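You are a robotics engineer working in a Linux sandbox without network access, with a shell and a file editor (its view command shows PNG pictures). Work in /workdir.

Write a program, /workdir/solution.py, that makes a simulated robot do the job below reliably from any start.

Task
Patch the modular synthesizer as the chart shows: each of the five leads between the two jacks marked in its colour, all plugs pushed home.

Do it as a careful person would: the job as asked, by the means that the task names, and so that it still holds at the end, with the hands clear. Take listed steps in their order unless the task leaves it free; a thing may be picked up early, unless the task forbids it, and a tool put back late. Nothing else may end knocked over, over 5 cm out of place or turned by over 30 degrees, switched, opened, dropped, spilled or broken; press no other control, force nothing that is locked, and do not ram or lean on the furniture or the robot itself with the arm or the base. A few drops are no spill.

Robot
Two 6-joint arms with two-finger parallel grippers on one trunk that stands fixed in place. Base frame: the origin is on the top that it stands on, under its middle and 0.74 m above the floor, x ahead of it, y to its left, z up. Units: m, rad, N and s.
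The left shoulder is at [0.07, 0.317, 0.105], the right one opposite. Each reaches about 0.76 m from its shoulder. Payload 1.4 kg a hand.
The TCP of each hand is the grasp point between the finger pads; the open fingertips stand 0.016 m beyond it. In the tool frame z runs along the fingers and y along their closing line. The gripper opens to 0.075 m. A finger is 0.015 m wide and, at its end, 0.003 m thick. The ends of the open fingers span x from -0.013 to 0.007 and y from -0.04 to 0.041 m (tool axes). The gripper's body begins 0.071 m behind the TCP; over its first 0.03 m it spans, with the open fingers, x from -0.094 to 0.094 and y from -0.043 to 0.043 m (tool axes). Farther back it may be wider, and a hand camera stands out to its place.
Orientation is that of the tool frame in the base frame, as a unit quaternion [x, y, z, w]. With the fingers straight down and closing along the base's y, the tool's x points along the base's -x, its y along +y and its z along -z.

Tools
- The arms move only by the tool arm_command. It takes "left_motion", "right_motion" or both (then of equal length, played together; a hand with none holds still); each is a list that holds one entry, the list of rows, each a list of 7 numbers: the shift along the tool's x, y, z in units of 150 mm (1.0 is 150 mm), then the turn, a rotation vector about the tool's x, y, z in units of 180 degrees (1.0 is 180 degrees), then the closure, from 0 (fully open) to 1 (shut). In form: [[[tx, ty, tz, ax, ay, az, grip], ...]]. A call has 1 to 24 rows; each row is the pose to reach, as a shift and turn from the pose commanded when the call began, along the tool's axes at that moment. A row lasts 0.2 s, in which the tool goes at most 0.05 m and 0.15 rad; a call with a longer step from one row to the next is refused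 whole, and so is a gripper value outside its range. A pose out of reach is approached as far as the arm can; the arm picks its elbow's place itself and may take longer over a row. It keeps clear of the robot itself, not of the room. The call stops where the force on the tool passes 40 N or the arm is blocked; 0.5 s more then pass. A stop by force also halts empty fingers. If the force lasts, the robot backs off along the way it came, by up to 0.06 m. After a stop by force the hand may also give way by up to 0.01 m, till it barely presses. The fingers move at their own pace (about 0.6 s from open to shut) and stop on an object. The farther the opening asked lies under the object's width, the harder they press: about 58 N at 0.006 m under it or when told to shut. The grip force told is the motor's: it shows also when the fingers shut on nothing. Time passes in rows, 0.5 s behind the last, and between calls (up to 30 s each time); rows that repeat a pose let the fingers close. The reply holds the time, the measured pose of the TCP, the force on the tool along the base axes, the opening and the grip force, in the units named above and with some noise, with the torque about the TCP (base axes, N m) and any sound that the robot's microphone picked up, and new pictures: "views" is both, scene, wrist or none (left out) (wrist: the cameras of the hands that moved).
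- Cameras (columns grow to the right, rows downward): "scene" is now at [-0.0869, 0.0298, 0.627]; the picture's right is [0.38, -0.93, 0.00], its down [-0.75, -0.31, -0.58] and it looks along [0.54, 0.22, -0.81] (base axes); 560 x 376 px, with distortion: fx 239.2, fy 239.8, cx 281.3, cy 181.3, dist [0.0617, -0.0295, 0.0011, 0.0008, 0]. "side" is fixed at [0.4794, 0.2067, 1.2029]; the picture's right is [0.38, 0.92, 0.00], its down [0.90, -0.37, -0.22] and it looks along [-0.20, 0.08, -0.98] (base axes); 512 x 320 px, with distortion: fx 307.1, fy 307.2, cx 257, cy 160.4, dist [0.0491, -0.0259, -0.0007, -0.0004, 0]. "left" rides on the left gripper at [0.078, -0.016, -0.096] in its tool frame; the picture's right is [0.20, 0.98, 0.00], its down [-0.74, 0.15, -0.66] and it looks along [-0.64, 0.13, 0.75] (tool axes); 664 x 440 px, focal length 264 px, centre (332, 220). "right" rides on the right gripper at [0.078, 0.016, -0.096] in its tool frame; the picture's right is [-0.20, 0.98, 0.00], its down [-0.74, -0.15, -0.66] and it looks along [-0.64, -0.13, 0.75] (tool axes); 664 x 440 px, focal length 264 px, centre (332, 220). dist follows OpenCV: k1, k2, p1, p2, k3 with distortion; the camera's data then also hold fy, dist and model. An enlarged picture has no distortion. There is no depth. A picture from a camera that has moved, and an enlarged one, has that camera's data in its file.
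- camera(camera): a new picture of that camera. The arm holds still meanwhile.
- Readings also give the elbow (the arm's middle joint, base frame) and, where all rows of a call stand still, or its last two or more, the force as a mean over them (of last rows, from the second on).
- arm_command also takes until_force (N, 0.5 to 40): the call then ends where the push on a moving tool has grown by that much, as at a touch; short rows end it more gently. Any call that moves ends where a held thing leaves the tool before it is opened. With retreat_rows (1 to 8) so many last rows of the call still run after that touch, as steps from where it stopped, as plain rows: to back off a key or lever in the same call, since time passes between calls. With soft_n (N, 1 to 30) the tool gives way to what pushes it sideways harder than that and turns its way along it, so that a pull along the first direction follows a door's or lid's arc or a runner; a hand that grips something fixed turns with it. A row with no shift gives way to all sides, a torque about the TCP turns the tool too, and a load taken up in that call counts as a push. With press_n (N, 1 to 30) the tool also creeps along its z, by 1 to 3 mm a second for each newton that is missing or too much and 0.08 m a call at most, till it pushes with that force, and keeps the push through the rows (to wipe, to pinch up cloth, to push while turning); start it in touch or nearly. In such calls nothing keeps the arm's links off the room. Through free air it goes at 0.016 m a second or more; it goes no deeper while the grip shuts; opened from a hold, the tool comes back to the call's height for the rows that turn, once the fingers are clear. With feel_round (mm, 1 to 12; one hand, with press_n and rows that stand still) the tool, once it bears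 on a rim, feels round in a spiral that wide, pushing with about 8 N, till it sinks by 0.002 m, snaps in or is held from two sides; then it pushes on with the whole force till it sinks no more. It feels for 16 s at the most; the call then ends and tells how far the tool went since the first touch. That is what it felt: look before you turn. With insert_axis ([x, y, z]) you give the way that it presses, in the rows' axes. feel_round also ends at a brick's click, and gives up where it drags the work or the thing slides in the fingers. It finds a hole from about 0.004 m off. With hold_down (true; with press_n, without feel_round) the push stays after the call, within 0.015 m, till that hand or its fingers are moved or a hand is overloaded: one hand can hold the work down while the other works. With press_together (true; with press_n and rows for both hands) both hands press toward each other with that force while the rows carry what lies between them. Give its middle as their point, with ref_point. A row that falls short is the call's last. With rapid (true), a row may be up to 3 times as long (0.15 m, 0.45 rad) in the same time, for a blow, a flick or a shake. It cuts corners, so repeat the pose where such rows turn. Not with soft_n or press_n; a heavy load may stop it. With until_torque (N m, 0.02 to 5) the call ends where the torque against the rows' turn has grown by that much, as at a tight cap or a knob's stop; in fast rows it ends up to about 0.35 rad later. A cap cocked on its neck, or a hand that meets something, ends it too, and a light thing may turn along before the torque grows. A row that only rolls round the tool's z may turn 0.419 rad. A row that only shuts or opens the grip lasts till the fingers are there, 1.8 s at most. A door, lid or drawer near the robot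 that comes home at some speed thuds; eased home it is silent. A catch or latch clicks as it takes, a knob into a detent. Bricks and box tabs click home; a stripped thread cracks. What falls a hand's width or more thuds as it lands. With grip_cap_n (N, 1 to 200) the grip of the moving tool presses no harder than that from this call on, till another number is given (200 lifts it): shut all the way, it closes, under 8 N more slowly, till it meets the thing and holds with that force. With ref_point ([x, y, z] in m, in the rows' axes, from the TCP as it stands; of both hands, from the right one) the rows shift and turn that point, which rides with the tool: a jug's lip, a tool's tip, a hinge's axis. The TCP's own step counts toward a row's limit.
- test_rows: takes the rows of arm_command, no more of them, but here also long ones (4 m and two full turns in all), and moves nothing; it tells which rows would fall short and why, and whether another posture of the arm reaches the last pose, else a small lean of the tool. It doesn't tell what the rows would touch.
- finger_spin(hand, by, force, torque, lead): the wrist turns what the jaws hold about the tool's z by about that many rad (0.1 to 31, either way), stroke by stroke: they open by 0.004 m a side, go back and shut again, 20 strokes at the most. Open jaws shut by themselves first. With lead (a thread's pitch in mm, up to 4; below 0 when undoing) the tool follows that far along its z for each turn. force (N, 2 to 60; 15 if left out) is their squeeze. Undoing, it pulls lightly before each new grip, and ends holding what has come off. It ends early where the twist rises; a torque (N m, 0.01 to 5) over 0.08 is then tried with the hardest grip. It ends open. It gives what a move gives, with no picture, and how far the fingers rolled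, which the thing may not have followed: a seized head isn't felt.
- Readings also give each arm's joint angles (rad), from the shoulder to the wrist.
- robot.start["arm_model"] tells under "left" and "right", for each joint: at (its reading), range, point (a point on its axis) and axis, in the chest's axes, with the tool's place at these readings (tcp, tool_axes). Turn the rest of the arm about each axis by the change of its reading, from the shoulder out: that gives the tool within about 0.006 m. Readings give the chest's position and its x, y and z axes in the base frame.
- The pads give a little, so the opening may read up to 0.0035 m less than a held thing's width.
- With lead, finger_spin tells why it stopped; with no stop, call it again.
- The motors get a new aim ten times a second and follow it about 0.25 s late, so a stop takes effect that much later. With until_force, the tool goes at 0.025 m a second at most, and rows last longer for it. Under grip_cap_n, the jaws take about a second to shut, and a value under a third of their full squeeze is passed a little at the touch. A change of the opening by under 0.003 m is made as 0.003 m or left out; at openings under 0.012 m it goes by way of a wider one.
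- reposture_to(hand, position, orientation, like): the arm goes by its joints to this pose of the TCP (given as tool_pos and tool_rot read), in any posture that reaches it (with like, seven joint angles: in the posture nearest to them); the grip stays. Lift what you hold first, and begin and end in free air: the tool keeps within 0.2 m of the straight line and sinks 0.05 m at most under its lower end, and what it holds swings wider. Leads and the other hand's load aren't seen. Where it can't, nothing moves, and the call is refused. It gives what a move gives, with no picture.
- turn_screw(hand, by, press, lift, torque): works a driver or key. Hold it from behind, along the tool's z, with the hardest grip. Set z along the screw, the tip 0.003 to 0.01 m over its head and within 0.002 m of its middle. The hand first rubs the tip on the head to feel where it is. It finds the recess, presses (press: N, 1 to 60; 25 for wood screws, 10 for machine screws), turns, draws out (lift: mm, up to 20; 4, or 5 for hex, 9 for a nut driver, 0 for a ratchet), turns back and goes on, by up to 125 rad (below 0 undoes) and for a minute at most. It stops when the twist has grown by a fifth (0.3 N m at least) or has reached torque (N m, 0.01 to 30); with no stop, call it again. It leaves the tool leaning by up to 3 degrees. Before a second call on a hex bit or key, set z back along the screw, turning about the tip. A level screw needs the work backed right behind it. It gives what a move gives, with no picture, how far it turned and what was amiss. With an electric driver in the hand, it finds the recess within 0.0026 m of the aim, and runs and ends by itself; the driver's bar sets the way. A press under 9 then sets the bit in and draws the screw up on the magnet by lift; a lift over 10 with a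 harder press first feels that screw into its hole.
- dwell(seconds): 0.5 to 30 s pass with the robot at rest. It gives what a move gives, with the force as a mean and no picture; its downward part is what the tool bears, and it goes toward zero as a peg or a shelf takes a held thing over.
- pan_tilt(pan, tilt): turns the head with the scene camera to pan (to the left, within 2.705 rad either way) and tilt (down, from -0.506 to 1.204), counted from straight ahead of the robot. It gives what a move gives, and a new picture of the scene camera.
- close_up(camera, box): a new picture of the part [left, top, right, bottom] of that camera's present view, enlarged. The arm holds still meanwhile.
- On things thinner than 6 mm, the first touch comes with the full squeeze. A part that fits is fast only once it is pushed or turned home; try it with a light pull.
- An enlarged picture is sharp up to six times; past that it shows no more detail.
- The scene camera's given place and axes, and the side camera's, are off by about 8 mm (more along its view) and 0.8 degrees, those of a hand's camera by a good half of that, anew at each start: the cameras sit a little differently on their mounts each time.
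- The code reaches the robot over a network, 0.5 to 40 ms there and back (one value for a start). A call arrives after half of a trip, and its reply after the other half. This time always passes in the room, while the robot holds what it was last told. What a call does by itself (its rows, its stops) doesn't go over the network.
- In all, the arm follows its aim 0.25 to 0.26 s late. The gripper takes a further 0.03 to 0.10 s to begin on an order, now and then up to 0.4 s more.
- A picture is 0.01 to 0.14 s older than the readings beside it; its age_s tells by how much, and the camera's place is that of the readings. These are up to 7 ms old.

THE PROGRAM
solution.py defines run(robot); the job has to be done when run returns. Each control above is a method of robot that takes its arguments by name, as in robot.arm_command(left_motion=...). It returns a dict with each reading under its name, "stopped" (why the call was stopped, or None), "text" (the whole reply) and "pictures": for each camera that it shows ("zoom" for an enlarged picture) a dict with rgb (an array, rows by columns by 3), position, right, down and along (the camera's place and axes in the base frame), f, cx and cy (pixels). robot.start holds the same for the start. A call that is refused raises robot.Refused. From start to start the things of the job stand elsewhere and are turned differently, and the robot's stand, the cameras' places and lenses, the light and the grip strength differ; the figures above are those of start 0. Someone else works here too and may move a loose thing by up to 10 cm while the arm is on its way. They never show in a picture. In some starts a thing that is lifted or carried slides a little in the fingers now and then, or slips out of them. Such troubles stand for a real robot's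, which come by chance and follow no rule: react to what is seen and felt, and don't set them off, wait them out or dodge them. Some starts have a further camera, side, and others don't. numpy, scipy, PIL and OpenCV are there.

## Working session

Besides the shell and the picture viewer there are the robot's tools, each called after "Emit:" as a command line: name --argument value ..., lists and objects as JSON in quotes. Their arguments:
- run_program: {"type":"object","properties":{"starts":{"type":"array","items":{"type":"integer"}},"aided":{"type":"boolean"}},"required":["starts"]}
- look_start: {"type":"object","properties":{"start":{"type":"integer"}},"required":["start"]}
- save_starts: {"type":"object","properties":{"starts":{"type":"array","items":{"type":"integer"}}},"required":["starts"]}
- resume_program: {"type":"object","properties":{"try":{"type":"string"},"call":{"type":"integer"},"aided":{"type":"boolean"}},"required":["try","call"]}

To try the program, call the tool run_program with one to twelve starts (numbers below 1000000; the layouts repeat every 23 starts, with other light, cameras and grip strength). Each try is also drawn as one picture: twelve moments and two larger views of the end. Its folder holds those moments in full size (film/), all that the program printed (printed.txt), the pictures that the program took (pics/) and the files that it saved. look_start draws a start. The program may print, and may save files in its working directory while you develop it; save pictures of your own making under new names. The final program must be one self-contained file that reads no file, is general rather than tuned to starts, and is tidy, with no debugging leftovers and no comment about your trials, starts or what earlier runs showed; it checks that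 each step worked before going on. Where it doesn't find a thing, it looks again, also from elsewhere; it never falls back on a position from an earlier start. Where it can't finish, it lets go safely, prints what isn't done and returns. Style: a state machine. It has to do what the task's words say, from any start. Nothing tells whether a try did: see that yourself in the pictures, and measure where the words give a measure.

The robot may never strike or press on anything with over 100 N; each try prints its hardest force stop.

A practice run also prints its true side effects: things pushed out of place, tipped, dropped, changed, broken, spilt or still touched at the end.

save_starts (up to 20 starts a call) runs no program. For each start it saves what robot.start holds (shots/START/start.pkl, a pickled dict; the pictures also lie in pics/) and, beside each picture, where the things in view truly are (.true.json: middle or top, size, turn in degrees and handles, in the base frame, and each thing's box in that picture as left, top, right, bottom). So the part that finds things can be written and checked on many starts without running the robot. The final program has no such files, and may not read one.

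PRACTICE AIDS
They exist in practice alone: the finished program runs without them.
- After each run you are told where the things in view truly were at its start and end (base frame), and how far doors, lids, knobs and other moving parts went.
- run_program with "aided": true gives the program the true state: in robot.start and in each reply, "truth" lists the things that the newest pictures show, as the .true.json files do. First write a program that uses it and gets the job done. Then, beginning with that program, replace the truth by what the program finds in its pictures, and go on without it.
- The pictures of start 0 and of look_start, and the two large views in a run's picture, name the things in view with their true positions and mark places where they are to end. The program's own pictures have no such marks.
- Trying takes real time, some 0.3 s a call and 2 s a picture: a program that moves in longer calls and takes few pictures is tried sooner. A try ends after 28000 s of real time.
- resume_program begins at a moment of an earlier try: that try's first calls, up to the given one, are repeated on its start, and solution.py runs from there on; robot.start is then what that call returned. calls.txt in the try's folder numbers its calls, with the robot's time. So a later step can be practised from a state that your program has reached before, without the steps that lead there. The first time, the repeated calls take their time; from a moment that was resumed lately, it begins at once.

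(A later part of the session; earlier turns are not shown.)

```bash
cd /workdir; cat src/a_geom.py src/b_panel.py src/f_room.py
```

```text
from collections import Counter
from contextlib import suppress
from copy import copy
from itertools import product, takewhile

import cv2
import numpy as np
from scipy import ndimage
from scipy.optimize import least_squares, minimize
from scipy.spatial.transform import Rotation

UP = np.array([0.0, 0.0, 1.0])


# ------------------------------------------------------------------ geometry

def unit(v):
    v = np.asarray(v, float)
    return v / np.maximum(np.linalg.norm(v, axis=-1, keepdims=True), 1e-12)


def exp_rot(v):
    return Rotation.from_rotvec(v).as_matrix()


def log_rot(R):
    return Rotation.from_matrix(R).as_rotvec()


def heading(angle):
    return np.array([np.cos(angle), np.sin(angle), 0.0])


def bearing(v):
    return float(np.arctan2(v[1], v[0]))


def wrap(angle):
    return (angle + np.pi) % (2 * np.pi) - np.pi


def hand_rot(facing, lean=0.0):
    """Tool pointing down, its camera side towards `facing`, the fingers leant that way by `lean`."""
    h = heading(facing)
    z = h * np.sin(lean) - UP * np.cos(lean)
    x = h * np.cos(lean) + UP * np.sin(lean)
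    return np.column_stack([x, np.cross(z, x), z])


def turn_between(a, b):
    return np.arccos(np.clip((np.sum(a * b, axis=(-2, -1)) - 1) / 2, -1, 1))


def least_rot(a, b):
    """The smallest rotation that takes the direction a to b."""
    return exp_rot(unit(np.cross(a, b)) * np.arccos(np.clip(a @ b, -1, 1)))


def box_distance(points, low, high):
    gap = np.maximum(low - points, points - high)
    return np.linalg.norm(np.maximum(gap, 0), axis=-1) + np.minimum(gap.max(axis=-1), 0)


def rod_distance(points, a, b):
    share = np.clip((points - a) @ (b - a) / max((b - a) @ (b - a), 1e-12), 0, 1)
    return np.linalg.norm(points - a - share[..., None] * (b - a), axis=-1)


class Pose:
    """A rigid frame: origin p and axes in the columns of R."""

    def __init__(self, p, R):
        self.p, self.R = np.array(p, float), np.array(R, float)

    def out(self, local):
        return np.asarray(local, float) @ self.R.T + self.p

    def into(self, points):
        return (np.asarray(points, float) - self.p) @ self.R

    def __mul__(self, other):
        return Pose(self.out(other.p), self.R @ other.R)

    def inverse(self):
        return Pose(-self.p @ self.R, self.R.T)

    def shifted(self, delta):
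        return Pose(self.p + delta, self.R)


class View:
    """An undistorted picture with its pinhole camera."""

    def __init__(self, picture):
        self.rgb = np.ascontiguousarray(picture["rgb"])
        axes = np.column_stack([picture["right"], picture["down"], picture["along"]])
        self.pose = Pose(picture["position"], Rotation.from_matrix(axes).as_matrix())
        self.f = float(picture["f"])
        self.c = np.array([picture["cx"], picture["cy"]], float) - 0.5
        self.size = np.array(self.rgb.shape[1::-1])

    def project(self, points):
        q = self.pose.into(points)
        return self.c + self.f * q[..., :2] / np.maximum(q[..., 2:], 1e-4)

    def rays(self, pixels):
        xy = (np.asarray(pixels, float) - self.c) / self.f
        return np.concatenate([xy, np.ones_like(xy[..., :1])], -1) @ self.pose.R.T

    def on_plane(self, pixels, frame):
        """Where the pixels' rays meet the frame's xy plane, in that frame."""
        o, d = frame.into(self.pose.p), self.rays(pixels) @ frame.R
        return o - d * o[2] / d[..., 2:]

    def inside(self, pixels, margin=0):
        return np.all((pixels >= margin) & (pixels <= self.size - 1 - margin), axis=-1)

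    def sample(self, image, pixels):
        """The image's values at an array (rows, columns, 2) of pixels."""
        return cv2.remap(image, np.clip(pixels, -1e4, 1e4).astype(np.float32), None, cv2.INTER_LINEAR,
                         borderMode=cv2.BORDER_REPLICATE)


def grid(xs, ys):
    x, y = np.meshgrid(xs, ys, indexing="ij")
    return np.stack([x, y, np.zeros_like(x)], -1)


# ------------------------------------------------------------------ the synthesizer's panel

COLUMN_PITCH, ROW_PITCH = 0.062, 0.044
PANEL_Z, RING_RADIUS = 0.066, 0.008
CASE_X, CASE_Y = (-0.067, 0.123), 0.167
JACKS = [(column, row) for column in range(5) for row in range(3)]


def jack_place(jack):
    """A jack in the panel's frame: origin at the middle jack, x away from the robot, y to its left."""
    return np.array([(1 - jack[1]) * ROW_PITCH, (2 - jack[0]) * COLUMN_PITCH, 0.0])


JACK_PLACES = np.array([jack_place(jack) for jack in JACKS])


def whiteness(view):
    return np.log(view.rgb.min(axis=2).astype(np.float32) + 12.0)


def ring_response(view, white, frame, xs, ys, size=1.0):
    """How much each place of the frame's plane looks like a light ring, of `size` jacks, on a dark ground."""
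    step = (xs[1] - xs[0]) / size
    pixels = view.project(frame.out(grid(xs, ys)))
    flat = view.sample(white, pixels)
    n = int(0.0115 / step) + 1
    dx, dy = np.mgrid[-n:n + 1, -n:n + 1] * step
    radius, sector = np.hypot(dx, dy), np.floor(np.arctan2(dy, dx) / (np.pi / 4)) % 8
    contrasts = []
    for k in range(8):
        ring = (sector == k) & (radius > 0.0047) & (radius < 0.0074)
        ground = (sector == k) & (radius > 0.0087) & (radius < 0.0108)
        contrasts.append(cv2.filter2D(flat, -1, (ring / ring.sum() - ground / ground.sum()).astype(np.float32)))
    response = np.sort(contrasts, axis=0)[1:4].mean(axis=0)
    return np.clip(response, 0, 0.6) * view.inside(pixels, 2)


def ring_centre(view, white, frame, guess):
    """The middle of the ring near `guess` from its outer edge, and the share of the edge that was seen."""
    angles = np.linspace(0, 2 * np.pi, 48, endpoint=False)
    spokes = np.column_stack([np.cos(angles), np.sin(angles), 0 * angles])
    radii = np.arange(0.0052, 0.0109, 0.00015)
    centre, share = np.array(guess, float), 0.0
    for _ in range(2):
        pixels = view.project(frame.out(centre + spokes[:, None] * radii[None, :, None]))
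        profile = ndimage.gaussian_filter1d(np.exp(view.sample(white, pixels)), 2, axis=1)
        drop = -np.gradient(profile, axis=1)
        weight = np.maximum(drop - 0.6 * drop.max(axis=1, keepdims=True), 0) + 1e-9
        edge = (weight * radii).sum(axis=1) / weight.sum(axis=1)
        good = view.inside(pixels).all(axis=1) & (profile[:, 4] > 1.35 * profile[:, -5])
        basis = np.column_stack([spokes[:, :2], np.ones(len(angles))])
        fit = np.array([0.0, 0.0, RING_RADIUS])
        for band in (0.002, 0.001, 0.0006, 0.0004):
            used = good & (np.abs(edge - basis @ fit) < band)
            if used.sum() < 22:
                return centre, 0.0
            fit = np.linalg.lstsq(basis[used], edge[used], rcond=None)[0]
        if abs(fit[2] - RING_RADIUS) > 0.0012:
            return centre, 0.0
        centre, share = centre + [fit[0], fit[1], 0.0], used.mean()
    return centre, share


def search_panel(view, guess, jacks, reach, turn):
    """Slide and turn the pattern of these jacks over the picture, about the guess, till it sits on the most rings."""
    step, places = 0.001, np.array([jack_place(jack) for jack in jacks])
    xs = np.arange(-ROW_PITCH - reach - 0.04, ROW_PITCH + reach + 0.04, step)
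    ys = np.arange(-2 * COLUMN_PITCH - reach - 0.03, 2 * COLUMN_PITCH + reach + 0.03, step)
    response = ring_response(view, whiteness(view), guess, xs, ys)
    spread = ndimage.gaussian_filter(ndimage.maximum_filter(response ** 2, 7), 2)
    n = int(reach / step)
    best = (0.0, guess)
    for angle in np.linspace(-turn, turn, 2 * round(turn / 0.025) + 1):
        R = exp_rot(UP * angle)
        cells = np.round(((places @ R.T)[:, :2] - [xs[0], ys[0]]) / step).astype(int)
        padded = np.pad(spread, n)
        votes = sum(padded[i:i + 2 * n + 1, j:j + 2 * n + 1] for i, j in cells) * (1 - 0.25 * abs(angle) / turn)
        i, j = np.unravel_index(votes.argmax(), votes.shape)
        if votes[i, j] > best[0]:
            best = (votes[i, j], guess * Pose([(i - n) * step, (j - n) * step, 0], R))
    return best[1]


def fit_panel(view, guess, jacks, tilt_doubt):
    """The panel's pose from these jacks' rings near their guessed places; also the jacks whose rings were seen."""
    white, panel, seen = whiteness(view), guess, {}
    for window in (0.011, 0.005, 0.002):
        offsets = np.arange(-window - 0.012, window + 0.0121, 0.001)
        found = {}
        for jack in jacks:
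            place = jack_place(jack)
            if not view.inside(view.project(panel.out(place)), 4):
                continue
            response = ring_response(view, white, panel, place[0] + offsets, place[1] + offsets)[12:-12, 12:-12]
            i, j = np.unravel_index(response.argmax(), response.shape)
            if response[i, j] > 0.1:
                centre, share = ring_centre(view, white, panel, place + [offsets[12 + i], offsets[12 + j], 0])
                if share > 0.45:
                    found[jack] = (view.project(panel.out(centre)), share)
        if not found:
            return guess, {}
        places = np.array([jack_place(jack) for jack in found])
        pixels = np.array([pixel for pixel, _ in found.values()])
        shares = np.array([share for _, share in found.values()])

        def moved(x):
            return guess * Pose(x[:3], exp_rot(x[3:]))

        def misses(x):
            return (view.on_plane(pixels, moved(x)) - places)[:, :2]

        def residuals(x):
            doubts = [0.02, 0.02, 0.01, tilt_doubt, tilt_doubt, 0.1]
            return np.r_[(misses(x) * shares[:, None]).ravel() / 0.0003, x / doubts]

        x = least_squares(residuals, np.zeros(6), loss="soft_l1", x_scale=0.01).x
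        x = least_squares(residuals, x, loss="cauchy", f_scale=2.0, x_scale=0.01).x
        panel = moved(x)
        seen = {jack: found[jack][1] for jack, miss in zip(found, np.linalg.norm(misses(x), axis=1)) if miss < 0.001}
    return (panel, seen) if seen else (guess, {})


# ------------------------------------------------------------------ keeping clear of things

# The hand as spheres in the tool frame: a finger (x, z, radius) and the body (x, y, z, radius).
FINGER = np.array([(0.004, 0.013, 0.003), (-0.010, 0.013, 0.003), (0.003, -0.003, 0.005), (-0.016, -0.003, 0.005),
                   (0.001, -0.028, 0.009), (-0.030, -0.028, 0.009), (0.000, -0.056, 0.013), (-0.048, -0.054, 0.013),
                   (-0.082, -0.072, 0.012)])
BODY = np.array([(x, y, -0.094, 0.023) for x in (-0.012, -0.070) for y in (-0.022, 0.022)]
                + [(-0.044, 0, -0.125, 0.042), (-0.044, 0, -0.166, 0.038)])
TABLE = (np.array([-0.08, -0.38]), np.array([0.53, 0.95]))
BENCH = (np.array([0.508, -0.2, -1.0]), np.array([2.0, 2.0, 0.135]))
KNOB_ROW, CORD_ZONE, CORD_LENGTH, BRUSH = 0.078, 0.13, 0.36, 0.005


def hand_spheres(arm, pose, opening):
    """Centres and radii of the spheres that cover a hand; the eight at the fingertips come first."""
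    fingers = [(x, side * (opening / 2 + r), z, r) for x, z, r in FINGER for side in (-1, 1)]
    camera = [(*arm.mount.p, 0.017), (*(arm.mount.p + BODY[-2, :3]) / 2, 0.012)]
    spheres = np.r_[fingers, BODY, camera]
    return pose.out(spheres[:, :3]), spheres[:, 3]


class Cord:
    """The cord from a hand at `pose` to the lead's other end, which is `fixed` if that plug is seated.

    `winding` is the angle by which it is wound round the fingers.
    """

    def __init__(self, kin, pose, end, fixed, winding):
        self.kin, self.pose, self.end, self.fixed, self.winding = kin, pose, end, fixed, winding

    def moved(self, pose):
        turn = self.kin.facing(pose) - self.kin.facing(self.pose)
        orbit = wrap(bearing(self.end - pose.p) - bearing(self.end - self.pose.p))
        return Cord(self.kin, pose, self.end, self.fixed, self.winding + turn - orbit)

    def strain(self, held):
        """By how much the cord is drawn out beyond a safe length."""
        plug = held.moved(self.pose)
        way = self.end - plug.point(PLUG_LENGTH)
        bends = np.arccos(np.clip([-plug.axis @ unit(way), -unit(way)[2]], -1, 1))
        wound = max(abs(self.winding) - 1.0 - 2.1 * abs(held.axis[0]), 0)
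        needed = np.linalg.norm(way) + 0.018 * np.sum(bends - np.sin(bends)) + 0.03 * wound
        return self.fixed * max(needed - 0.8 * CORD_LENGTH, 0)


class Room:
    """Where the synthesizer, the chart and the seated plugs are, and how far the arms keep from them."""

    def __init__(self, arms):
        self.arms = arms
        self.panel = self.chart = None
        self.seated = {}

    def as_seen(self, panel):
        """The room, with the synthesizer and the chart moved to where a hand sees the panel."""
        room = copy(self)
        room.panel, room.chart = panel, panel * self.panel.inverse() * self.chart
        return room

    def jack_point(self, jack, height=0.0):
        return self.panel.out(jack_place(jack) + UP * height)

    def free_jacks(self):
        return [jack for jack in JACKS if jack not in self.seated]

    def level_at(self, point):
        """The height of what lies under a point."""
        x, y, _ = self.panel.into(point)
        return PANEL_Z if CASE_X[0] < x < CASE_X[1] and abs(y) < CASE_Y and point[2] > PANEL_Z - 0.008 else 0.0

    def chart_distance(self, points):
        return box_distance(self.chart.into(points), [-0.3, -0.216, -0.2], [0.17, 0.216, 0.006])

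    def case_distance(self, points):
        return box_distance(self.panel.into(points), [CASE_X[0], -CASE_Y, -1.0], [CASE_X[1], CASE_Y, 0.002])

    def intrusion(self, plug):
        """How far, and which way, a plug that lies beside the case seems to be inside it."""
        if self.level_at(plug.middle):
            return np.zeros(3)
        ends = np.array([plug.point(SHAFT_LENGTH), plug.point(0.062)])
        normal = unit([(self.case_distance(plug.middle + step) - self.case_distance(plug.middle - step)) * (step[2] == 0)
                       for step in 0.001 * np.eye(3)])
        return -normal * max(BARREL_RADIUS - self.case_distance(ends).min(), 0)

    def cord_distance(self, points):
        """The distance to the space over the panel that the cords of seated plugs may fill."""
        if not self.seated:
            return np.ones(len(points))
        places = np.array([jack_place(jack) for jack in self.seated])
        low, high = places.min(axis=0) - 0.06, places.max(axis=0) + [0.06, 0.06, CORD_ZONE]
        return box_distance(self.panel.into(points), low, high)

    def may_hook(self, arm, pose):
        """Whether the hand's body or camera is so near that the loop of a patched cord could lie over it."""
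        points, radii = hand_spheres(arm, pose, 0.0)
        spans = Counter()
        for jack, colour in self.seated.items():
            spans[colour] += np.linalg.norm(points - self.jack_point(jack, 0.045), axis=1)[-8:] - radii[-8:]
        return any(span.min() < CORD_LENGTH + 0.04 for colour, span in spans.items()
                   if list(self.seated.values()).count(colour) == 2)

    def distance(self, points, ignore=None):
        """The distance to the nearest thing that stands on the table or beside it."""
        distances = [box_distance(points, *BENCH), rod_distance(points, 0 * UP, UP) - 0.04]
        if self.panel is not None:
            local = self.panel.into(points)
            knobs = box_distance(local, [KNOB_ROW - 0.011, -0.135, 0], [KNOB_ROW + 0.011, 0.135, 0.015])
            distances += [knobs, self.chart_distance(points)]
            distances += [rod_distance(local, jack_place(jack), jack_place(jack) + 0.04 * UP) - BARREL_RADIUS
                          for jack in self.seated if jack != ignore]
        return np.min(distances, axis=0)

    def in_sight(self, eye, places, height):
        """Which places lie on the table (height 0) or the panel, with neither chart nor case in front of them."""
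        def crosses(frame, low, high):
            a, b = frame.into(eye), frame.into(places)
            share = a[2] / np.where(b[..., 2] == a[2], 1e-9, a[2] - b[..., 2])
            at = (a + share[..., None] * (b - a))[..., :2]
            return (share > 0) & (share < 1.15) & np.all((at > low) & (at < high), axis=-1)

        on_case = crosses(self.panel, [CASE_X[0], -CASE_Y], [CASE_X[1], CASE_Y])
        if height:
            return on_case
        on_table = np.all((places[..., :2] > TABLE[0]) & (places[..., :2] < TABLE[1]), axis=-1)
        return on_table & ~on_case & ~crosses(self.chart, [-0.13, -0.2], [0.16, 0.2])

    def loose_plugs(self, view, colour, centre, half, known=None):
        """The plugs of a colour that lie about within `half` of `centre`, or near a `known` one; the clearest first."""
        def apart(plug, point):
            return np.linalg.norm(np.cross(point - plug.middle, unit(plug.middle - view.pose.p)))

        plugs = [plug for height in (0.0, PANEL_Z) for plug in
                 lying_plugs(view, colour, centre, half, height, lambda p: self.in_sight(view.pose.p, p, height))]
        if known is not None:
            plugs.append(tracked_plug(view, known, self.level_at(known.middle)))
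        standing = [self.jack_point(jack, 0.0175) for jack in self.seated if self.seated[jack] == colour]
        loose = []
        for plug in sorted(plugs, key=lambda p: -p.score):
            if plug.score > 0.45 and self.case_distance(plug.middle) > -0.02 \
                    and all(apart(plug, point) > 0.022 + 0.015 * plug.axis[2] ** 2 for point in standing) \
                    and all(apart(plug, other.middle) > 0.012 for other in loose):
                loose.append(plug)
        return loose

    def clutter(self, view, colour):
        """Places on the table where a picture shows leads of other colours."""
        places = grid(*(np.arange(low, high, 0.004) for low, high in zip(*TABLE)))
        pixels = view.project(places)
        others = sum(member for other, member in colour_maps(view).items() if other != colour)
        return places[(view.sample(others, pixels) > 0.5) & view.inside(pixels) & self.in_sight(view.pose.p, places, 0)]

    def clearance(self, arm, pose, opening, held=None, touching=False, ignore=None, reach=0.0):
        """The least gap between the arm at this pose and anything else; negative if its slack is less than `reach`.

        `held` is a plug in the tool frame. With `touching`, the fingertips may rest on the table or the panel,
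        and brush a side of the case.
        """
        if arm.kin.slack(pose) < reach:
            return -1.0
        _, elbow, fore, wrist = arm.kin.links(arm.kin.joints(pose))
        motor = wrist + 0.072 * unit(np.cross(wrist - fore, np.cross(UP, wrist - arm.kin.base)))
        points, radii = hand_spheres(arm, pose, opening)
        points, radii = np.r_[points, np.linspace(fore, elbow, 5), [motor]], np.r_[radii, np.full(6, 0.037)]
        if held is not None:
            points = np.r_[points, pose.out([held.tip, held.middle, held.point(PLUG_LENGTH)])]
            radii = np.r_[radii, 0.003, BARREL_RADIUS, 0.003]
        ground = points[:, 2].copy() if self.panel is None else np.minimum(points[:, 2], self.case_distance(points))
        if touching:
            ground[:8] = 1.0 if self.level_at(pose.p) else self.case_distance(points[:8]) + BRUSH
        gaps = [ground, self.distance(points, ignore)]
        for other in self.arms:
            if other is not arm:
                joints = [*other.kin.links(other.kin.joints(other.pose)), other.pose.p]
                gaps += [rod_distance(points, a, b) - 0.08 for a, b in zip(joints, joints[1:])]
        return float((np.min(gaps, axis=0) - radii).min())

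    def route(self, arm, goal, held=None, cord=None):
        """Poses that lead from the arm's aim to the goal with the most room, and the least gap on the way."""
        kin, start = arm.kin, arm.kin.eased(arm.aim, 0.0) or arm.pose

        def raised(pose, height, reach):
            offset = (pose.p - kin.base) * [1, 1, 0]
            p = kin.base + unit(offset) * np.clip(np.linalg.norm(offset), 0.2 * (reach < 1), reach)
            return kin.eased(Pose(p + UP * max(height, pose.p[2]), pose.R), 0.07)

        options = [[]]
        for height in (0.11, 0.16, 0.21, 0.27):
            first, last = raised(start, height, 1.0), raised(goal, height, 1.0)
            options += [[first], [first, last], [first, raised(start, height, 0.27), raised(goal, height, 0.27), last]]
        best = (np.inf, None, -1.0)
        for vias in options:
            if all(via is not None for via in vias):
                path = kin.sweep([start, *vias, goal])
                cost, least, trailing = 0.0, np.inf, cord
                for before, pose in zip([start] + path, path):
                    points, radii = hand_spheres(arm, pose, arm.jaws)
                    swept = np.linalg.norm(points - hand_spheres(arm, before, arm.jaws)[0], axis=1)
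                    gap = max(self.clearance(arm, pose, arm.jaws, held), -0.05)
                    among_cords = np.clip(1 - (self.cord_distance(points) - radii) / 0.02, 0, 2)
                    trailing = trailing and trailing.moved(pose)
                    taut = trailing.strain(held) if trailing else 0.0
                    tight = 600 * max(0.025 - gap, 0) + 8000 * max(0.008 - gap, 0)
                    cost += swept.max() * (1 + tight + 400 * taut) + 6 * (swept * among_cords).max()
                    least = min(least, gap)
                    if cost > best[0]:
                        break
                else:
                    best = (cost, path, least)
        return best[1:]
```

```bash
cd /workdir; cat src/g_plan.py; cat dbg.py; cat exp/full.py; cat t35.py
```

```text
# ------------------------------------------------------------------ choosing grips and places

WORK_OPENING, REGRIP_OPENING, HOVER, LOW = 0.033, 0.024, 0.065, 0.022
MOST_PITCH, LAST_SLANT, MOST_TIPPED = np.radians([104, 14, 13])
ENTRY_DEPTH, ENTRY_FORCE, FULL_FORCE, MOST_FORCE, CORD_FORCE = 0.012, 9.0, 30.0, 37.0, 12.0


def cheapest(options):
    return min(options, key=lambda option: option[0])


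def tightness(gap):
    """The cost of coming near to things."""
    return 40 * np.maximum(0.015 - gap, 0)


def backed(pose, distance):
    """The pose drawn back along the fingers."""
    return pose.shifted(-distance * pose.R[:, 2])


class Grip:
    """How the hand of `arm` takes a plug, `at` a distance behind its tip; `gaps` are those to the two open pads.

    With `to_insert`, the plug is to be swung along the fingers and put in; otherwise it is only to be moved.
    """

    def __init__(self, arm, plug, at, gaps, to_insert, pose=None):
        self.arm, self.plug, self.at, self.gaps, self.to_insert, self.pose = arm, plug, at, gaps, to_insert, pose
        self.point, self.radius = plug.point(at), RADIUS_AT[at]
        self.opening = 2 * self.radius + sum(gaps)

    def afloat(self, room):
        """Whether the lead hangs so high there that the fingers need not go down to what is under it."""
        return self.point[2] - room.level_at(self.point) > (0.022 if abs(self.plug.axis[2]) > 0.35 else 0.04)

    def places(self, room, rots):
        """For each orientation, the tool's place with the lead between the pads and, unless it is afloat, the fingertips down."""
        places = self.point - rots @ (PINCH + [0, (self.gaps[0] - self.gaps[1]) / 2, 0])
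        if self.afloat(room):
            return places + 0.004 * rots[:, :, 2]
        corners = [(FINGER_END[k] + [0, self.radius + 0.001, 0]) * [1, side, 1] for k in range(3) for side in (-1, 1)]
        sunk = max(room.level_at(self.point), self.point[2] - 0.011) - places[:, 2] - (rots[:, 2] @ np.transpose(corners)).min(axis=1)
        return places - (sunk / np.maximum(-rots[:, 2, 2], 0.5))[:, None] * rots[:, :, 2]

    def renewed(self, room, plug):
        """The same grip on the plug as it is seen now."""
        grip = Grip(self.arm, plug, self.at, self.gaps, self.to_insert)
        grip.pose = Pose(grip.places(room, self.pose.R[None])[0], self.pose.R)
        return grip

    def is_near(self, other):
        return self.arm is other.arm and turn_between(self.pose.R, other.pose.R) < 0.6 \
            and np.linalg.norm(self.pose.p - other.pose.p) < 0.06

    def litter_cost(self, litter, rots):
        """The cost of other leads' parts that lie under the fingers or between them."""
        x, y = (rots[:, :, k] @ (litter - self.point).T for k in (0, 1))
        low, high = self.radius + np.array(self.gaps) + 0.004
        return np.minimum(0.06 * np.sum((np.abs(x) < 0.012) & (y > -low) & (y < high), axis=1), 4.0)


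def pad_gaps(at):
    """The ways to open the fingers round a part of a lead, each with its cost: wide, narrow, or close on one side."""
    wide = WORK_OPENING / 2 - RADIUS_AT[at]
    return [((wide, wide), 0.0), ((0.005, 0.005), 0.4), ((0.0015, 0.009), 0.7), ((0.009, 0.0015), 0.7)]


def hover_pose(arm, pose):
    """From where a grip's pose is approached: back along the fingers, tipped as far as the reach demands."""
    return arm.kin.eased(backed(pose, HOVER)) or backed(pose, LOW)


def grip_room(room, arm, pose, opening):
    """The least gap on the way down to a grip's pose."""
    if arm.kin.slack(pose) < 0.04 or arm.kin.slack(backed(pose, LOW)) < 0.02:
        return -1.0
    gap = room.clearance(arm, pose, opening, touching=True)
    if gap < 0:
        return gap
    return min(gap, *(room.clearance(arm, *stage, touching=True) for stage in
                      ((pose, 0.004), (backed(pose, LOW), opening), (hover_pose(arm, pose), opening))))


GRIP_ROTS = np.array([exp_rot(heading(facing) * roll) @ hand_rot(facing, lean)
                      for facing in np.radians(np.arange(0, 360, 8)) for lean in np.radians(np.arange(-40, 31, 8))
                      for roll in np.radians(np.arange(-32, 33, 8))])


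def best_grip(room, grip, forwards=0.0, present=None, shunned=(), litter=(), limit=np.inf):
    """The cost and tool pose of the best way to make a grip, if there is one that costs less than `limit`.

    `forwards` is the cost of having the tip of a plug to insert on the camera's side. The hand's orientation
    stays near the `present` one and away from those `shunned`, and the fingers keep off the `litter`.
    """
    arm, axis = grip.arm, grip.plug.axis
    rots = exp_rot(UP * bearing(axis)) @ GRIP_ROTS
    x, y, z = (axis @ rots).T
    skew, pitch, roll = np.abs(np.arcsin(np.clip(y, -1, 1))), np.arctan2(x, z), np.abs(np.arcsin(rots[:, 2, 1]))
    end_on = np.abs(rots @ unit(backed(Pose(PINCH, np.eye(3)), -2 * LOW).p - arm.mount.p) @ axis)
    costs = 1.0 * skew + 2.5 * skew ** 2 + (0.4 if grip.afloat(room) else 1.0) * (1.2 * roll + 2 * roll ** 2) \
        + 0.3 * np.abs(np.arcsin(rots[:, 2, 0])) + 12 * np.maximum(end_on - 0.87, 0) + np.where(skew > 0.55, np.inf, 0)
    if grip.to_insert:
        costs += 0.6 * np.maximum(np.abs(pitch) - 1.25, 0) + 0.2 * (pitch < -0.2) + forwards * (pitch > 0.4) \
            + np.where(np.abs(pitch) > MOST_PITCH, np.inf, 0)
    if present is not None:
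        costs += 0.3 * turn_between(rots, present)
    for R in shunned:
        costs += 0.5 * (turn_between(rots, R) < 0.4)
    rots, costs = rots[costs < limit], costs[costs < limit]
    if len(litter):
        costs += grip.litter_cost(litter, rots)
    places, (spheres, radii) = grip.places(room, rots), hand_spheres(arm, Pose(0 * UP, np.eye(3)), grip.opening)
    points = places[:, None] + np.swapaxes(rots @ spheres.T, 1, 2)
    gaps = (np.minimum(room.distance(points), room.case_distance(points) + BRUSH * (radii < 0.006)) - radii)
    gaps = gaps[:, 8 * bool(room.level_at(grip.point)):].min(axis=1)
    bounds, best = costs + np.where(gaps > 0, tightness(gaps), np.inf), (limit, None)
    for k in np.argsort(bounds):
        if bounds[k] >= best[0]:
            break
        pose = Pose(places[k], rots[k])
        gap = grip_room(room, arm, pose, grip.opening)
        if gap > 0:
            best = cheapest([best, (costs[k] + tightness(gap) + 2 * max(0.12 - arm.kin.slack(backed(pose, LOW)), 0), pose)])
    return best


def best_drop(room, arm, held, cord, clutter, outwards):
    """The tool pose that lays a held plug on the table, at a free place that the left hand reaches with ease.

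    With `outwards`, the plug points away from that arm, whose hand can then take it with the cord on the camera's side.
    """
    left, now = room.arms[0], held.moved(arm.pose)
    places, rots = [], []
    for x in np.arange(-0.06, 0.13, 0.02):
        for y in np.outer([-1, 1], CASE_Y + np.arange(0.06, 0.19, 0.02)).ravel():
            place = room.panel.out([x, y, -PANEL_Z])
            cost = 1.5 * np.linalg.norm(place - now.middle) + 2 * (abs(y) - CASE_Y) \
                + 8 * max(abs(left.kin.radius(place) - 0.31) - 0.05, 0)
            cost += 20 * cord.fixed * max(np.linalg.norm(place - cord.end) - 0.7 * CORD_LENGTH, 0)
            if len(clutter):
                cost += 20 * max(0.055 - np.linalg.norm(clutter - place, axis=1).min(), 0)
            places.append((cost, place))
    for facing in bearing(arm.pose.R[:, 0]) + np.radians(np.arange(0, 360, 15)):
        for lean in np.radians(np.arange(-40, 31, 10)):
            R = hand_rot(facing, lean)
            rots.append((0.35 * turn_between(R, arm.pose.R) + 1.5 * abs((R @ held.axis)[2]), R))
    costs = np.add.outer([cost for cost, _ in places], [cost for cost, _ in rots])
    pointing = np.array([bearing(R @ held.axis) for _, R in rots])
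    for row, (_, place) in zip(costs, places):
        row += 0.6 * cord.fixed * np.abs(wrap(pointing - bearing(place - cord.end))) \
            + 3 * outwards * np.maximum(np.abs(wrap(pointing - left.kin.outward(place))) - 1.5, 0)
    best = (np.inf, None)
    for i, j in zip(*np.unravel_index(np.argsort(costs, axis=None)[:6000], costs.shape)):
        if costs[i, j] >= best[0]:
            break
        R = rots[j][1]
        drop = Pose(places[i][1] - R @ held.middle, R)
        lowest = min(drop.out([held.tip, held.point(PLUG_LENGTH)])[:, 2].min() - 0.003, -BARREL_RADIUS,
                     drop.out(FINGER_END)[:, 2].min() - 0.001)
        drop = drop.shifted(-UP * lowest)
        gap = grip_room(room, arm, drop, WORK_OPENING) - BRUSH
        if gap > 0.003:
            ends = drop.out([held.tip, held.point(PLUG_LENGTH + 0.02)])
            cost = costs[i, j] + 30 * max(0.012 - gap, 0) + 30 * max(0.025 - room.case_distance(ends).min(), 0) \
                + 20 * cord.moved(drop).strain(held)
            best = cheapest([best, (cost, drop)])
    return best[1]


def lookout(room, arm, spot, earlier):
    """A pose with a clear view of the table round a spot, from elsewhere than the `earlier` eyes."""
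    around = spot * [1, 1, 0] + grid(*[np.linspace(-0.08, 0.08, 7)] * 2).reshape(-1, 3)
    around = around[room.case_distance(around) > 0.005]
    sight, options = arm.mount.R @ unit([0, -0.2, 1]), []
    for facing, lean, distance in product(np.radians(np.arange(0, 360, 15)), np.radians(np.arange(-36, 37, 12)), (0.26, 0.33)):
        R = hand_rot(facing, lean)
        eye = spot - distance * R @ sight
        pose = Pose(eye - R @ arm.mount.p, R)
        cost = 2 * (1 + (R @ sight)[2]) + distance + 0.5 * np.linalg.norm(pose.p - arm.aim.p) \
            + 0.1 * abs(arm.kin.facing(pose) - arm.kin.facing(arm.aim)) + 5 * max(0.12 - pose.p[2], 0) \
            + sum(8 * max(0.12 - np.linalg.norm(eye - other), 0) for other in earlier)
        options.append((cost + 3 * (1 - room.in_sight(eye, around, 0).sum() / max(len(around), 1)), pose))
    for _, pose in sorted(options, key=lambda option: option[0]):
        if arm.kin.slack(pose) > 0.1 and room.clearance(arm, pose, arm.jaws) > 0.025 \
                and room.cord_distance(hand_spheres(arm, pose, arm.jaws)[0]).min() > 0.01:
            return pose
    return None


class Pivot:
    """A swing of a lightly held plug about its tip, which bears on a side of the case, till it is nearly upright.

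    The hand pushes along `push`. Slants of the plug and leans of the fingers are counted towards it.
    """

    def __init__(self, held, wanted, spot, push, first_lean, sign=None):
        self.pinch, self.push = pinch_on(held), push
        self.length = np.linalg.norm(held.tip - self.pinch)
        self.spot = spot + UP * np.clip(0.082 - self.length, 0.031, 0.042)
        self.sign = sign or np.sign(pitch_in_hand(held) - wanted)
        self.leans = first_lean, LAST_SLANT - self.sign * wanted
        self.slant = self.sign * pitch_in_hand(held) + first_lean

    def pose(self, share, beyond=0.0):
        """The tool pose after a share of the swing, pushed on by `beyond`."""
        slant = np.interp(share, [0, 0.8], [max(self.slant, LAST_SLANT), LAST_SLANT])
        R = hand_rot(bearing(self.sign * self.push), self.sign * np.interp(share, [0.4, 1], self.leans))
        pinch = self.spot + self.length * (UP * np.cos(slant) - self.push * np.sin(slant))
        return Pose(pinch + beyond * self.push - R @ self.pinch, R)


def best_pivot(room, arm, held, cord, wanted, clutter, shunned):
    """The best way to swing a held plug to the pitch `wanted`, off the `shunned` spots; None if there is no room for it."""
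    faces = [([x, side * (CASE_Y + 0.003)], [0, -side], 2 * abs(x - 0.04)) for side in (-1, 1) for x in np.arange(-0.04, 0.11, 0.02)]
    faces += [([CASE_X[0] - 0.003, y], [1, 0], 0.8 - 0.5 * cord.fixed) for y in np.outer([-1, 1], [0.10, 0.12, 0.135]).ravel()]
    options = []
    for (place, inwards, cost), skew, lean in product(faces, np.radians(np.arange(-36, 37, 9)), np.radians(np.arange(-30, 21, 10))):
        pivot = Pivot(held, wanted, room.panel.out([*place, -PANEL_Z]), exp_rot(UP * skew) @ room.panel.R @ [*inwards, 0], lean)
        start = pivot.pose(0, -0.022)
        trailing = cord.moved(start)
        if LAST_SLANT < pivot.slant < 1.5 and trailing.strain(held) < 0.025:
            cost += 1.2 * max(pivot.slant - 0.95, 0) + 0.5 * abs(lean - pivot.leans[1]) + 0.5 * abs(skew) + skew ** 2 \
                + 2 * np.linalg.norm(start.p - arm.pose.p) + 25 * trailing.strain(held) + 0.15 * max(abs(trailing.winding) - np.pi, 0)
            cost += 0.5 * sum(np.linalg.norm((spot - pivot.spot)[:2]) < 0.03 for spot in shunned)
            cost += 0.6 * np.any(np.linalg.norm((clutter - pivot.spot + 0.02 * pivot.push)[:, :2], axis=1) < 0.03)
            options.append((cost, pivot))
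    best = (np.inf, None)
    for cost, pivot in sorted(options, key=lambda option: option[0]):
        if cost >= best[0]:
            break
        slack = min(arm.kin.slack(pivot.pose(*at)) for at in ((0, -0.022), (0, 0.015), (1, 0.02), (1, -0.03)))
        if slack > 0.03:
            gap = min(room.clearance(arm, pivot.pose(*at), 0.014) + extra
                      for *at, extra in ((0, -0.022, 0), (0, 0, 0), (0.4, 0, 0.004), (1, 0, 0.008)))
            if gap > 0:
                best = cheapest([best, (cost + 60 * max(0.014 - gap, 0) + 3 * max(0.1 - slack, 0), pivot)])
    return best[1]


def upright_pose(panel, held, R, jack, height):
    """The tool pose nearest to `R` that holds the plug square to the panel, its tip at a height over a jack."""
    R = least_rot(R @ held.axis, -panel.R[:, 2]) @ R
    return Pose(panel.out(jack_place(jack) + UP * height) - R @ held.tip, R)


def entry_pose(arm, panel, held, R, jack, height):
    """The upright pose, tipped about the plug's tip as little as the reach demands, and by what angle."""
    pose = upright_pose(panel, held, R, jack, height)
    tip, hinge = pose.out(held.tip), np.cross(heading(arm.kin.outward(pose.out(arm.kin.wrist))), UP)
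    for angle in np.radians(sorted(np.arange(-7, 36), key=abs)):
        R = exp_rot(hinge * angle) @ pose.R
        if arm.kin.slack(Pose(tip - R @ held.tip, R)) > 0.02:
            return Pose(tip - R @ held.tip, R), abs(angle)
    return pose, np.inf


def pressing_pose(arm, panel, held, R, jack, depth, force):
    """The command that pushes the held plug straight down a jack, in which it is `depth` deep."""
    return arm.kin.loaded(upright_pose(panel, held, R, jack, -depth), held.middle, -force * panel.R[:, 2])


def press_holds(room, arm, panel, colour, facings, jack):
    """Ways to hold a plug that stands in a jack for pressing it home, as (cost, plug in the hand, orientation).

    `panel` is where the arm reckons the panel to be.
    """
    holds = []
    for facing, pitch in product(facings, np.radians(np.arange(-24, 25, 4))):
        hold = plug_in_hand(colour, pitch, PINCH + [0.001, 0, 0], PINCH_AT + 0.002)
        pose = upright_pose(panel, hold, hand_rot(facing, -pitch), jack, -SHAFT_LENGTH)
        gap = room.as_seen(panel).clearance(arm, pose, REGRIP_OPENING, ignore=jack, reach=-0.1)
        if gap > 0:
            slack = min(arm.kin.slack(pressing_pose(arm, panel, hold, pose.R, jack, SHAFT_LENGTH, FULL_FORCE)),
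                        arm.kin.slack(pose.shifted((SHAFT_LENGTH - ENTRY_DEPTH) * UP)) + 0.05)
            cost = 0.8 * abs(pitch) + 60 * max(0.01 - gap, 0) + 6 * max(0.15 - slack, 0) + 20 * max(0.02 - slack, 0)
            holds.append((cost, hold, pose.R))
    return holds


def best_stance(room, arm, panel, held, cord, jack):
    """The cost and orientation of the hand's best stance for putting the held plug into a jack of the panel."""
    options = []
    for facing in arm.kin.outward(room.jack_point(jack)) + np.radians(np.arange(75, 286, 7)):
        R = hand_rot(facing, -pitch_in_hand(held))
        (above, tipped), (entered, bent) = (entry_pose(arm, panel, held, R, jack, h) for h in (0.004, -ENTRY_DEPTH))
        gap = min(room.as_seen(panel).clearance(arm, pose, REGRIP_OPENING) for pose in (above, entered))
        if gap > 0 and max(tipped, bent) < MOST_TIPPED:
            slack = arm.kin.slack(arm.kin.loaded(entered, held.middle, -ENTRY_FORCE * UP))
            cost = 60 * max(0.012 - gap, 0) + 4 * max(0.12 - slack, 0) + 3 * tipped + 8 * bent
            trailing = cord.moved(above)
            options.append((cost + 0.15 * abs(trailing.winding) + 25 * trailing.strain(held), facing, R))
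    best = (np.inf, None)
    for cost, facing, R in sorted(options, key=lambda option: option[0])[:10]:
        holds = press_holds(room, arm, panel, held.colour, [facing], jack) if cost < best[0] else []
        if holds:
            best = cheapest([best, (cost + cheapest(holds)[0], R)])
    return best


np.set_printoptions(precision=4,suppress=True,linewidth=220)
_LOG=open('log.txt','w')
def log(*a):
    print(*a,file=_LOG); _LOG.flush()
def things(r,name): return [t for t in r.get('truth',[]) if t['name']==name]
def extra(a): return [l.replace('hand out of reach, approached as far as the arm can','OOR')[:130] for l in a.reply['text'].split('\n') if not l.startswith(('left_','right_','chest','head ','time','stops so far')) and 'joints allow' not in l]
def say(a,tag=''):
    log('   ',a.side[0],tag,'t%.1f'%a.reply['time'],'p',a.pose.p.round(3),'z',a.pose.R[:,2].round(2),'f%d'%np.degrees(bearing(a.pose.R[:,0])),'err',np.round((a.pose.p-a.aim.p)*1e3,1),'F',np.array(a.reply[a.side+'_contact_force']),'o',a.opening,a.reply[a.side+'_grip_force'],*extra(a))
def true_panel(c,yaw):
    R=exp_rot(UP*np.radians(yaw+90)); return Pose(np.array([c[0],c[1],PANEL_Z])+R@[-0.028,0,0],R)
def ps(p): return None if p is None else '%s %s ax%s dir%d pitch%d s%.2f'%(p.colour,p.middle.round(4),p.axis.round(2),np.degrees(bearing(p.axis)),np.degrees(pitch_in_hand(p)),p.score)
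_N=[0]; _LIMIT=[2000]
class Spy:
    def __init__(s,r): s.r=r; s.start=r.start; s.Refused=r.Refused; s.time=0
    def __getattr__(s,n):
        def f(**k):
            if _N[0]>_LIMIT[0]: raise SystemError('call budget')
            rep=getattr(s.r,n)(**k); _N[0]+=1; s.time=rep.get('time',s.time)
            for c,p in (rep.get('pictures') or {}).items():
                log('      pic call',_N[0],n,k.get('camera',''),*[(t['name'][0],t['centre'],t['tilt']) for t in rep.get('truth',[]) if 'plug' in t['name'] and t['name'].startswith(str(_JOB[0].colour if _JOB else ''))])
            return rep
        return f
_JOB=[]
def _wrap(owner,name,show):
    f=owner[name] if isinstance(owner,dict) else getattr(owner,name)
    def g(*a,**k):
        r=f(*a,**k); show(r,*a,**k); return r
    g.__name__=name
    if isinstance(owner,dict): owner[name]=g
    else: setattr(owner,name,g)
_wrap(Arm,'follow',lambda r,a,*x,**k: say(a,'T' if k.get('turn')==0.145 else ''))
_wrap(Room,'loose_plugs',lambda r,*a,**k: log('      loose',[ps(p) for p in r]))
_wrap(Room,'route',lambda r,*a,**k: log('      route',r[0] and len(r[0]),'gap %.3f'%r[1],'top %.2f'%max(p.p[2] for p in r[0] or [a[2]])))
_wrap(globals(),'held_plug',lambda r,*a,**k: log('      held',ps(r),'tip',r.tip))
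_wrap(globals(),'fit_panel',lambda r,*a,**k: log('      panel',r[0].p,np.degrees(log_rot(r[0].R)).round(1),len(r[1]),*([{k:round(float(v),2) for k,v in r[1].items()}] if len(a[2])==15 and a[3]==0.01 and _JOB[0].room.seated else [])))
_wrap(globals(),'best_drop',lambda r,*a,**k: log('      drop',r and ps(a[2].moved(r))))
_wrap(globals(),'best_pivot',lambda r,*a,**k: log('      pivot',r and (r.spot.round(3),'push',int(np.degrees(bearing(r.push))),'slant',int(np.degrees(r.slant)),np.degrees(r.leans).round(),'L%.3f'%r.length,'strain %.3f w%d'%(a[3].moved(r.pose(0,-0.022)).strain(a[2]),np.degrees(a[3].moved(r.pose(0,-0.022)).winding)))))
_wrap(globals(),'best_stance',lambda r,*a,**k: log('      stance',a[5],'r%.3f'%a[1].kin.radius(a[2].out(jack_place(a[5]))),'pitch%d'%np.degrees(pitch_in_hand(a[3])),'%.2f'%r[0],r[1] is not None and int(np.degrees(bearing(r[1][:,0])))))
_wrap(globals(),'standing_plug',lambda r,*a,**k: log('      standing',a[3],'rise %.4f s%.2f'%(r.rise,r.score)))
_wrap(Job,'tip_over_jack',lambda r,j: log('      tip',(r*1e3).round(1),'tilt',np.degrees((j.left.pose.R@j.held.axis)@j.panel.R)[:2].round(1),'k%.1f'%(j.farther[2]*1e3)))
_wrap(Arm,'settle',lambda r,a: log('      settle'))
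_wrap(globals(),'lookout',lambda r,*a: log('      lookout',a[2].round(2),r and r.p.round(2)))
_wrap(Arm,'reaches',lambda r,*a: r or log('      unreachable'))
_wrap(Job,'choose_grip',lambda r,j,*a,**k: log('      grip',r and (j.grip.arm.side,j.grip.to_insert,j.grip.at,np.round(np.array(j.grip.gaps)*1e3).tolist(),ps(j.grip.plug),j.grip.pose.R[:,2].round(2),int(np.degrees(bearing(j.grip.pose.R[:,0]))))))
import pickle,io,base64,zlib,types
class _P(pickle.Pickler):
    def persistent_id(s,o):
        if isinstance(o,Spy): return 'robot'
        if isinstance(o,type) and globals().get(o.__name__) is o and o.__name__ in _OWN: return o.__name__
        if isinstance(o,np.ndarray) and o.size>50000: return 'big'
_OWN=('Job','Arm','Head','Room','Pose','View','Plug','Kinematics','Cord','Grip')
def snapshot(job,name):
    b=io.BytesIO(); _P(b).dump((job,name,_N[0])); open('state_%d_%s.pkl'%(_N[0],name),'wb').write(b.getvalue())
def restore(robot,blob):
    spy=Spy(robot); spy.time=robot.start.get('time',0)
    class U(pickle.Unpickler):
        def persistent_load(s,i): return spy if i=='robot' else None if i=='big' else globals()[i]
    job,name,_N[0]=U(io.BytesIO(zlib.decompress(base64.b64decode(blob)))).load(); _JOB[:]=[job]
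    for a in job.room.arms: a.__dict__.setdefault('calibrated',False)
    for k in ('shunned_rots','shunned_spots'): job.__dict__.setdefault(k,[])
    return job,getattr(job,name)
def drive(job,state,until=None,hook=None,calls=1500):
    _JOB[:]=[job]; _LIMIT[0]=_N[0]+calls
    while state:
        snapshot(job,state.__name__)
        log('==',state.__name__,job.colour,'call',_N[0],'t%.0f'%job.robot.time)
        name=state.__name__; t0=__import__('time').process_time()
        try: state=state()
        except (Hitch,job.robot.Refused) as e:
            t='SNAG' if isinstance(e,Snag) else str(e).replace('stopped in ','').replace('(left hand)','')
            log('HITCH',t); state=job.after(e)
        t0=__import__('time').process_time()-t0
        if t0>4: log('      cpu %.0f'%t0)
        if hook: hook(job,name)
        if until and until(job,name): break
    print('seated',len(job.room.seated),'home',len(job.home),'hitches',sum(job.hitches.values()))
def peek(job,name):
    if name=='lift_clear':
        job.head.look(job.room.panel.out([0.03,0,0.04]),0.24)
def jac(kin,q):
    p=kin.tool(q); J=np.zeros((6,6))
    for i in range(6):
        d=kin.tool(q+1e-5*np.eye(6)[i]); J[:,i]=np.r_[d.p-p.p,log_rot(d.R@p.R.T)]/1e-5
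    return J
def jlog(a):
    q=np.array(a.reply[a.side+'_joint angles'])[[0,1,3,4,5,6]]; qm=a.kin.joints(a.pose); qc=a.kin.joints(a.aim)
    tau=jac(a.kin,qm).T@np.r_[a.force,a.reply[a.side+'_moment']]
    log('      J dq',((qc-qm)*1e3).round(1),'tau',tau.round(2),'M',a.reply[a.side+'_moment'],'qerr',((q-qm)*1e3).round(0))
_wrap(Job,'meet_case',lambda r,j,p,w: log('      wall %.1f slant %d'%((r.spot-p.spot)@p.push*1e3,np.degrees(r.slant))))
_wrap(Job,'room_near',lambda r,j,a,p: r is j.room or log('      drift',((j.room.panel.into(p)-r.panel.into(p))*1e3).round(0)))
_wrap(globals(),'fingers_offset',lambda r,*a: log('      fingers',r is not None and (r*1e3).round(1)))
_wrap(globals(),'caught_cords',lambda r,*a: log('      cords',[(int(np.degrees(bearing(w))),round(float(w[2]),1),int(np.degrees(bearing(n)))) for p,w,n in r]))
def run(robot):
    job=Job(Spy(robot)); drive(job,job.survey,hook=peek,until=lambda j,n: sum(j.hitches.values())>=14 or j.setbacks>12,calls=2400)
exec(open('dev.py').read())
j=snap('033_start4',952,'turn_plug'); room,arm=j.room,j.left
pv=best_pivot(room,arm,j.held,j.cord,0.12,j.clutter,j.shunned_spots); goal=pv.pose(0,-0.022)
print(arm.aim.p,np.degrees(arm.kin.facing(arm.aim)),goal.p,np.degrees(arm.kin.facing(goal)),np.degrees(j.cord.winding),j.cord.end,j.cord.strain(j.held))
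path,g=room.route(arm,goal,j.held,j.cord); c=j.cord
for p in path: c=c.moved(p); print(p.p.round(3),'%.3f %.3f st %.3f w%d'%(room.clearance(arm,p,0,j.held),room.clearance(arm,p,0),c.strain(j.held),np.degrees(c.winding)))
for h in (0.11,0.16):
  path=arm.kin.sweep([arm.aim,arm.kin.eased(Pose(arm.aim.p*[1,1,0]+h*UP,arm.aim.R)),arm.kin.eased(Pose(goal.p*[1,1,0]+h*UP,goal.R)),goal]); c=j.cord; o=[]
  for p in path: c=c.moved(p); o.append('%.0f/%.0f'%(1e3*room.clearance(arm,p,0,j.held),1e3*c.strain(j.held)))
  print(h,*o)
```

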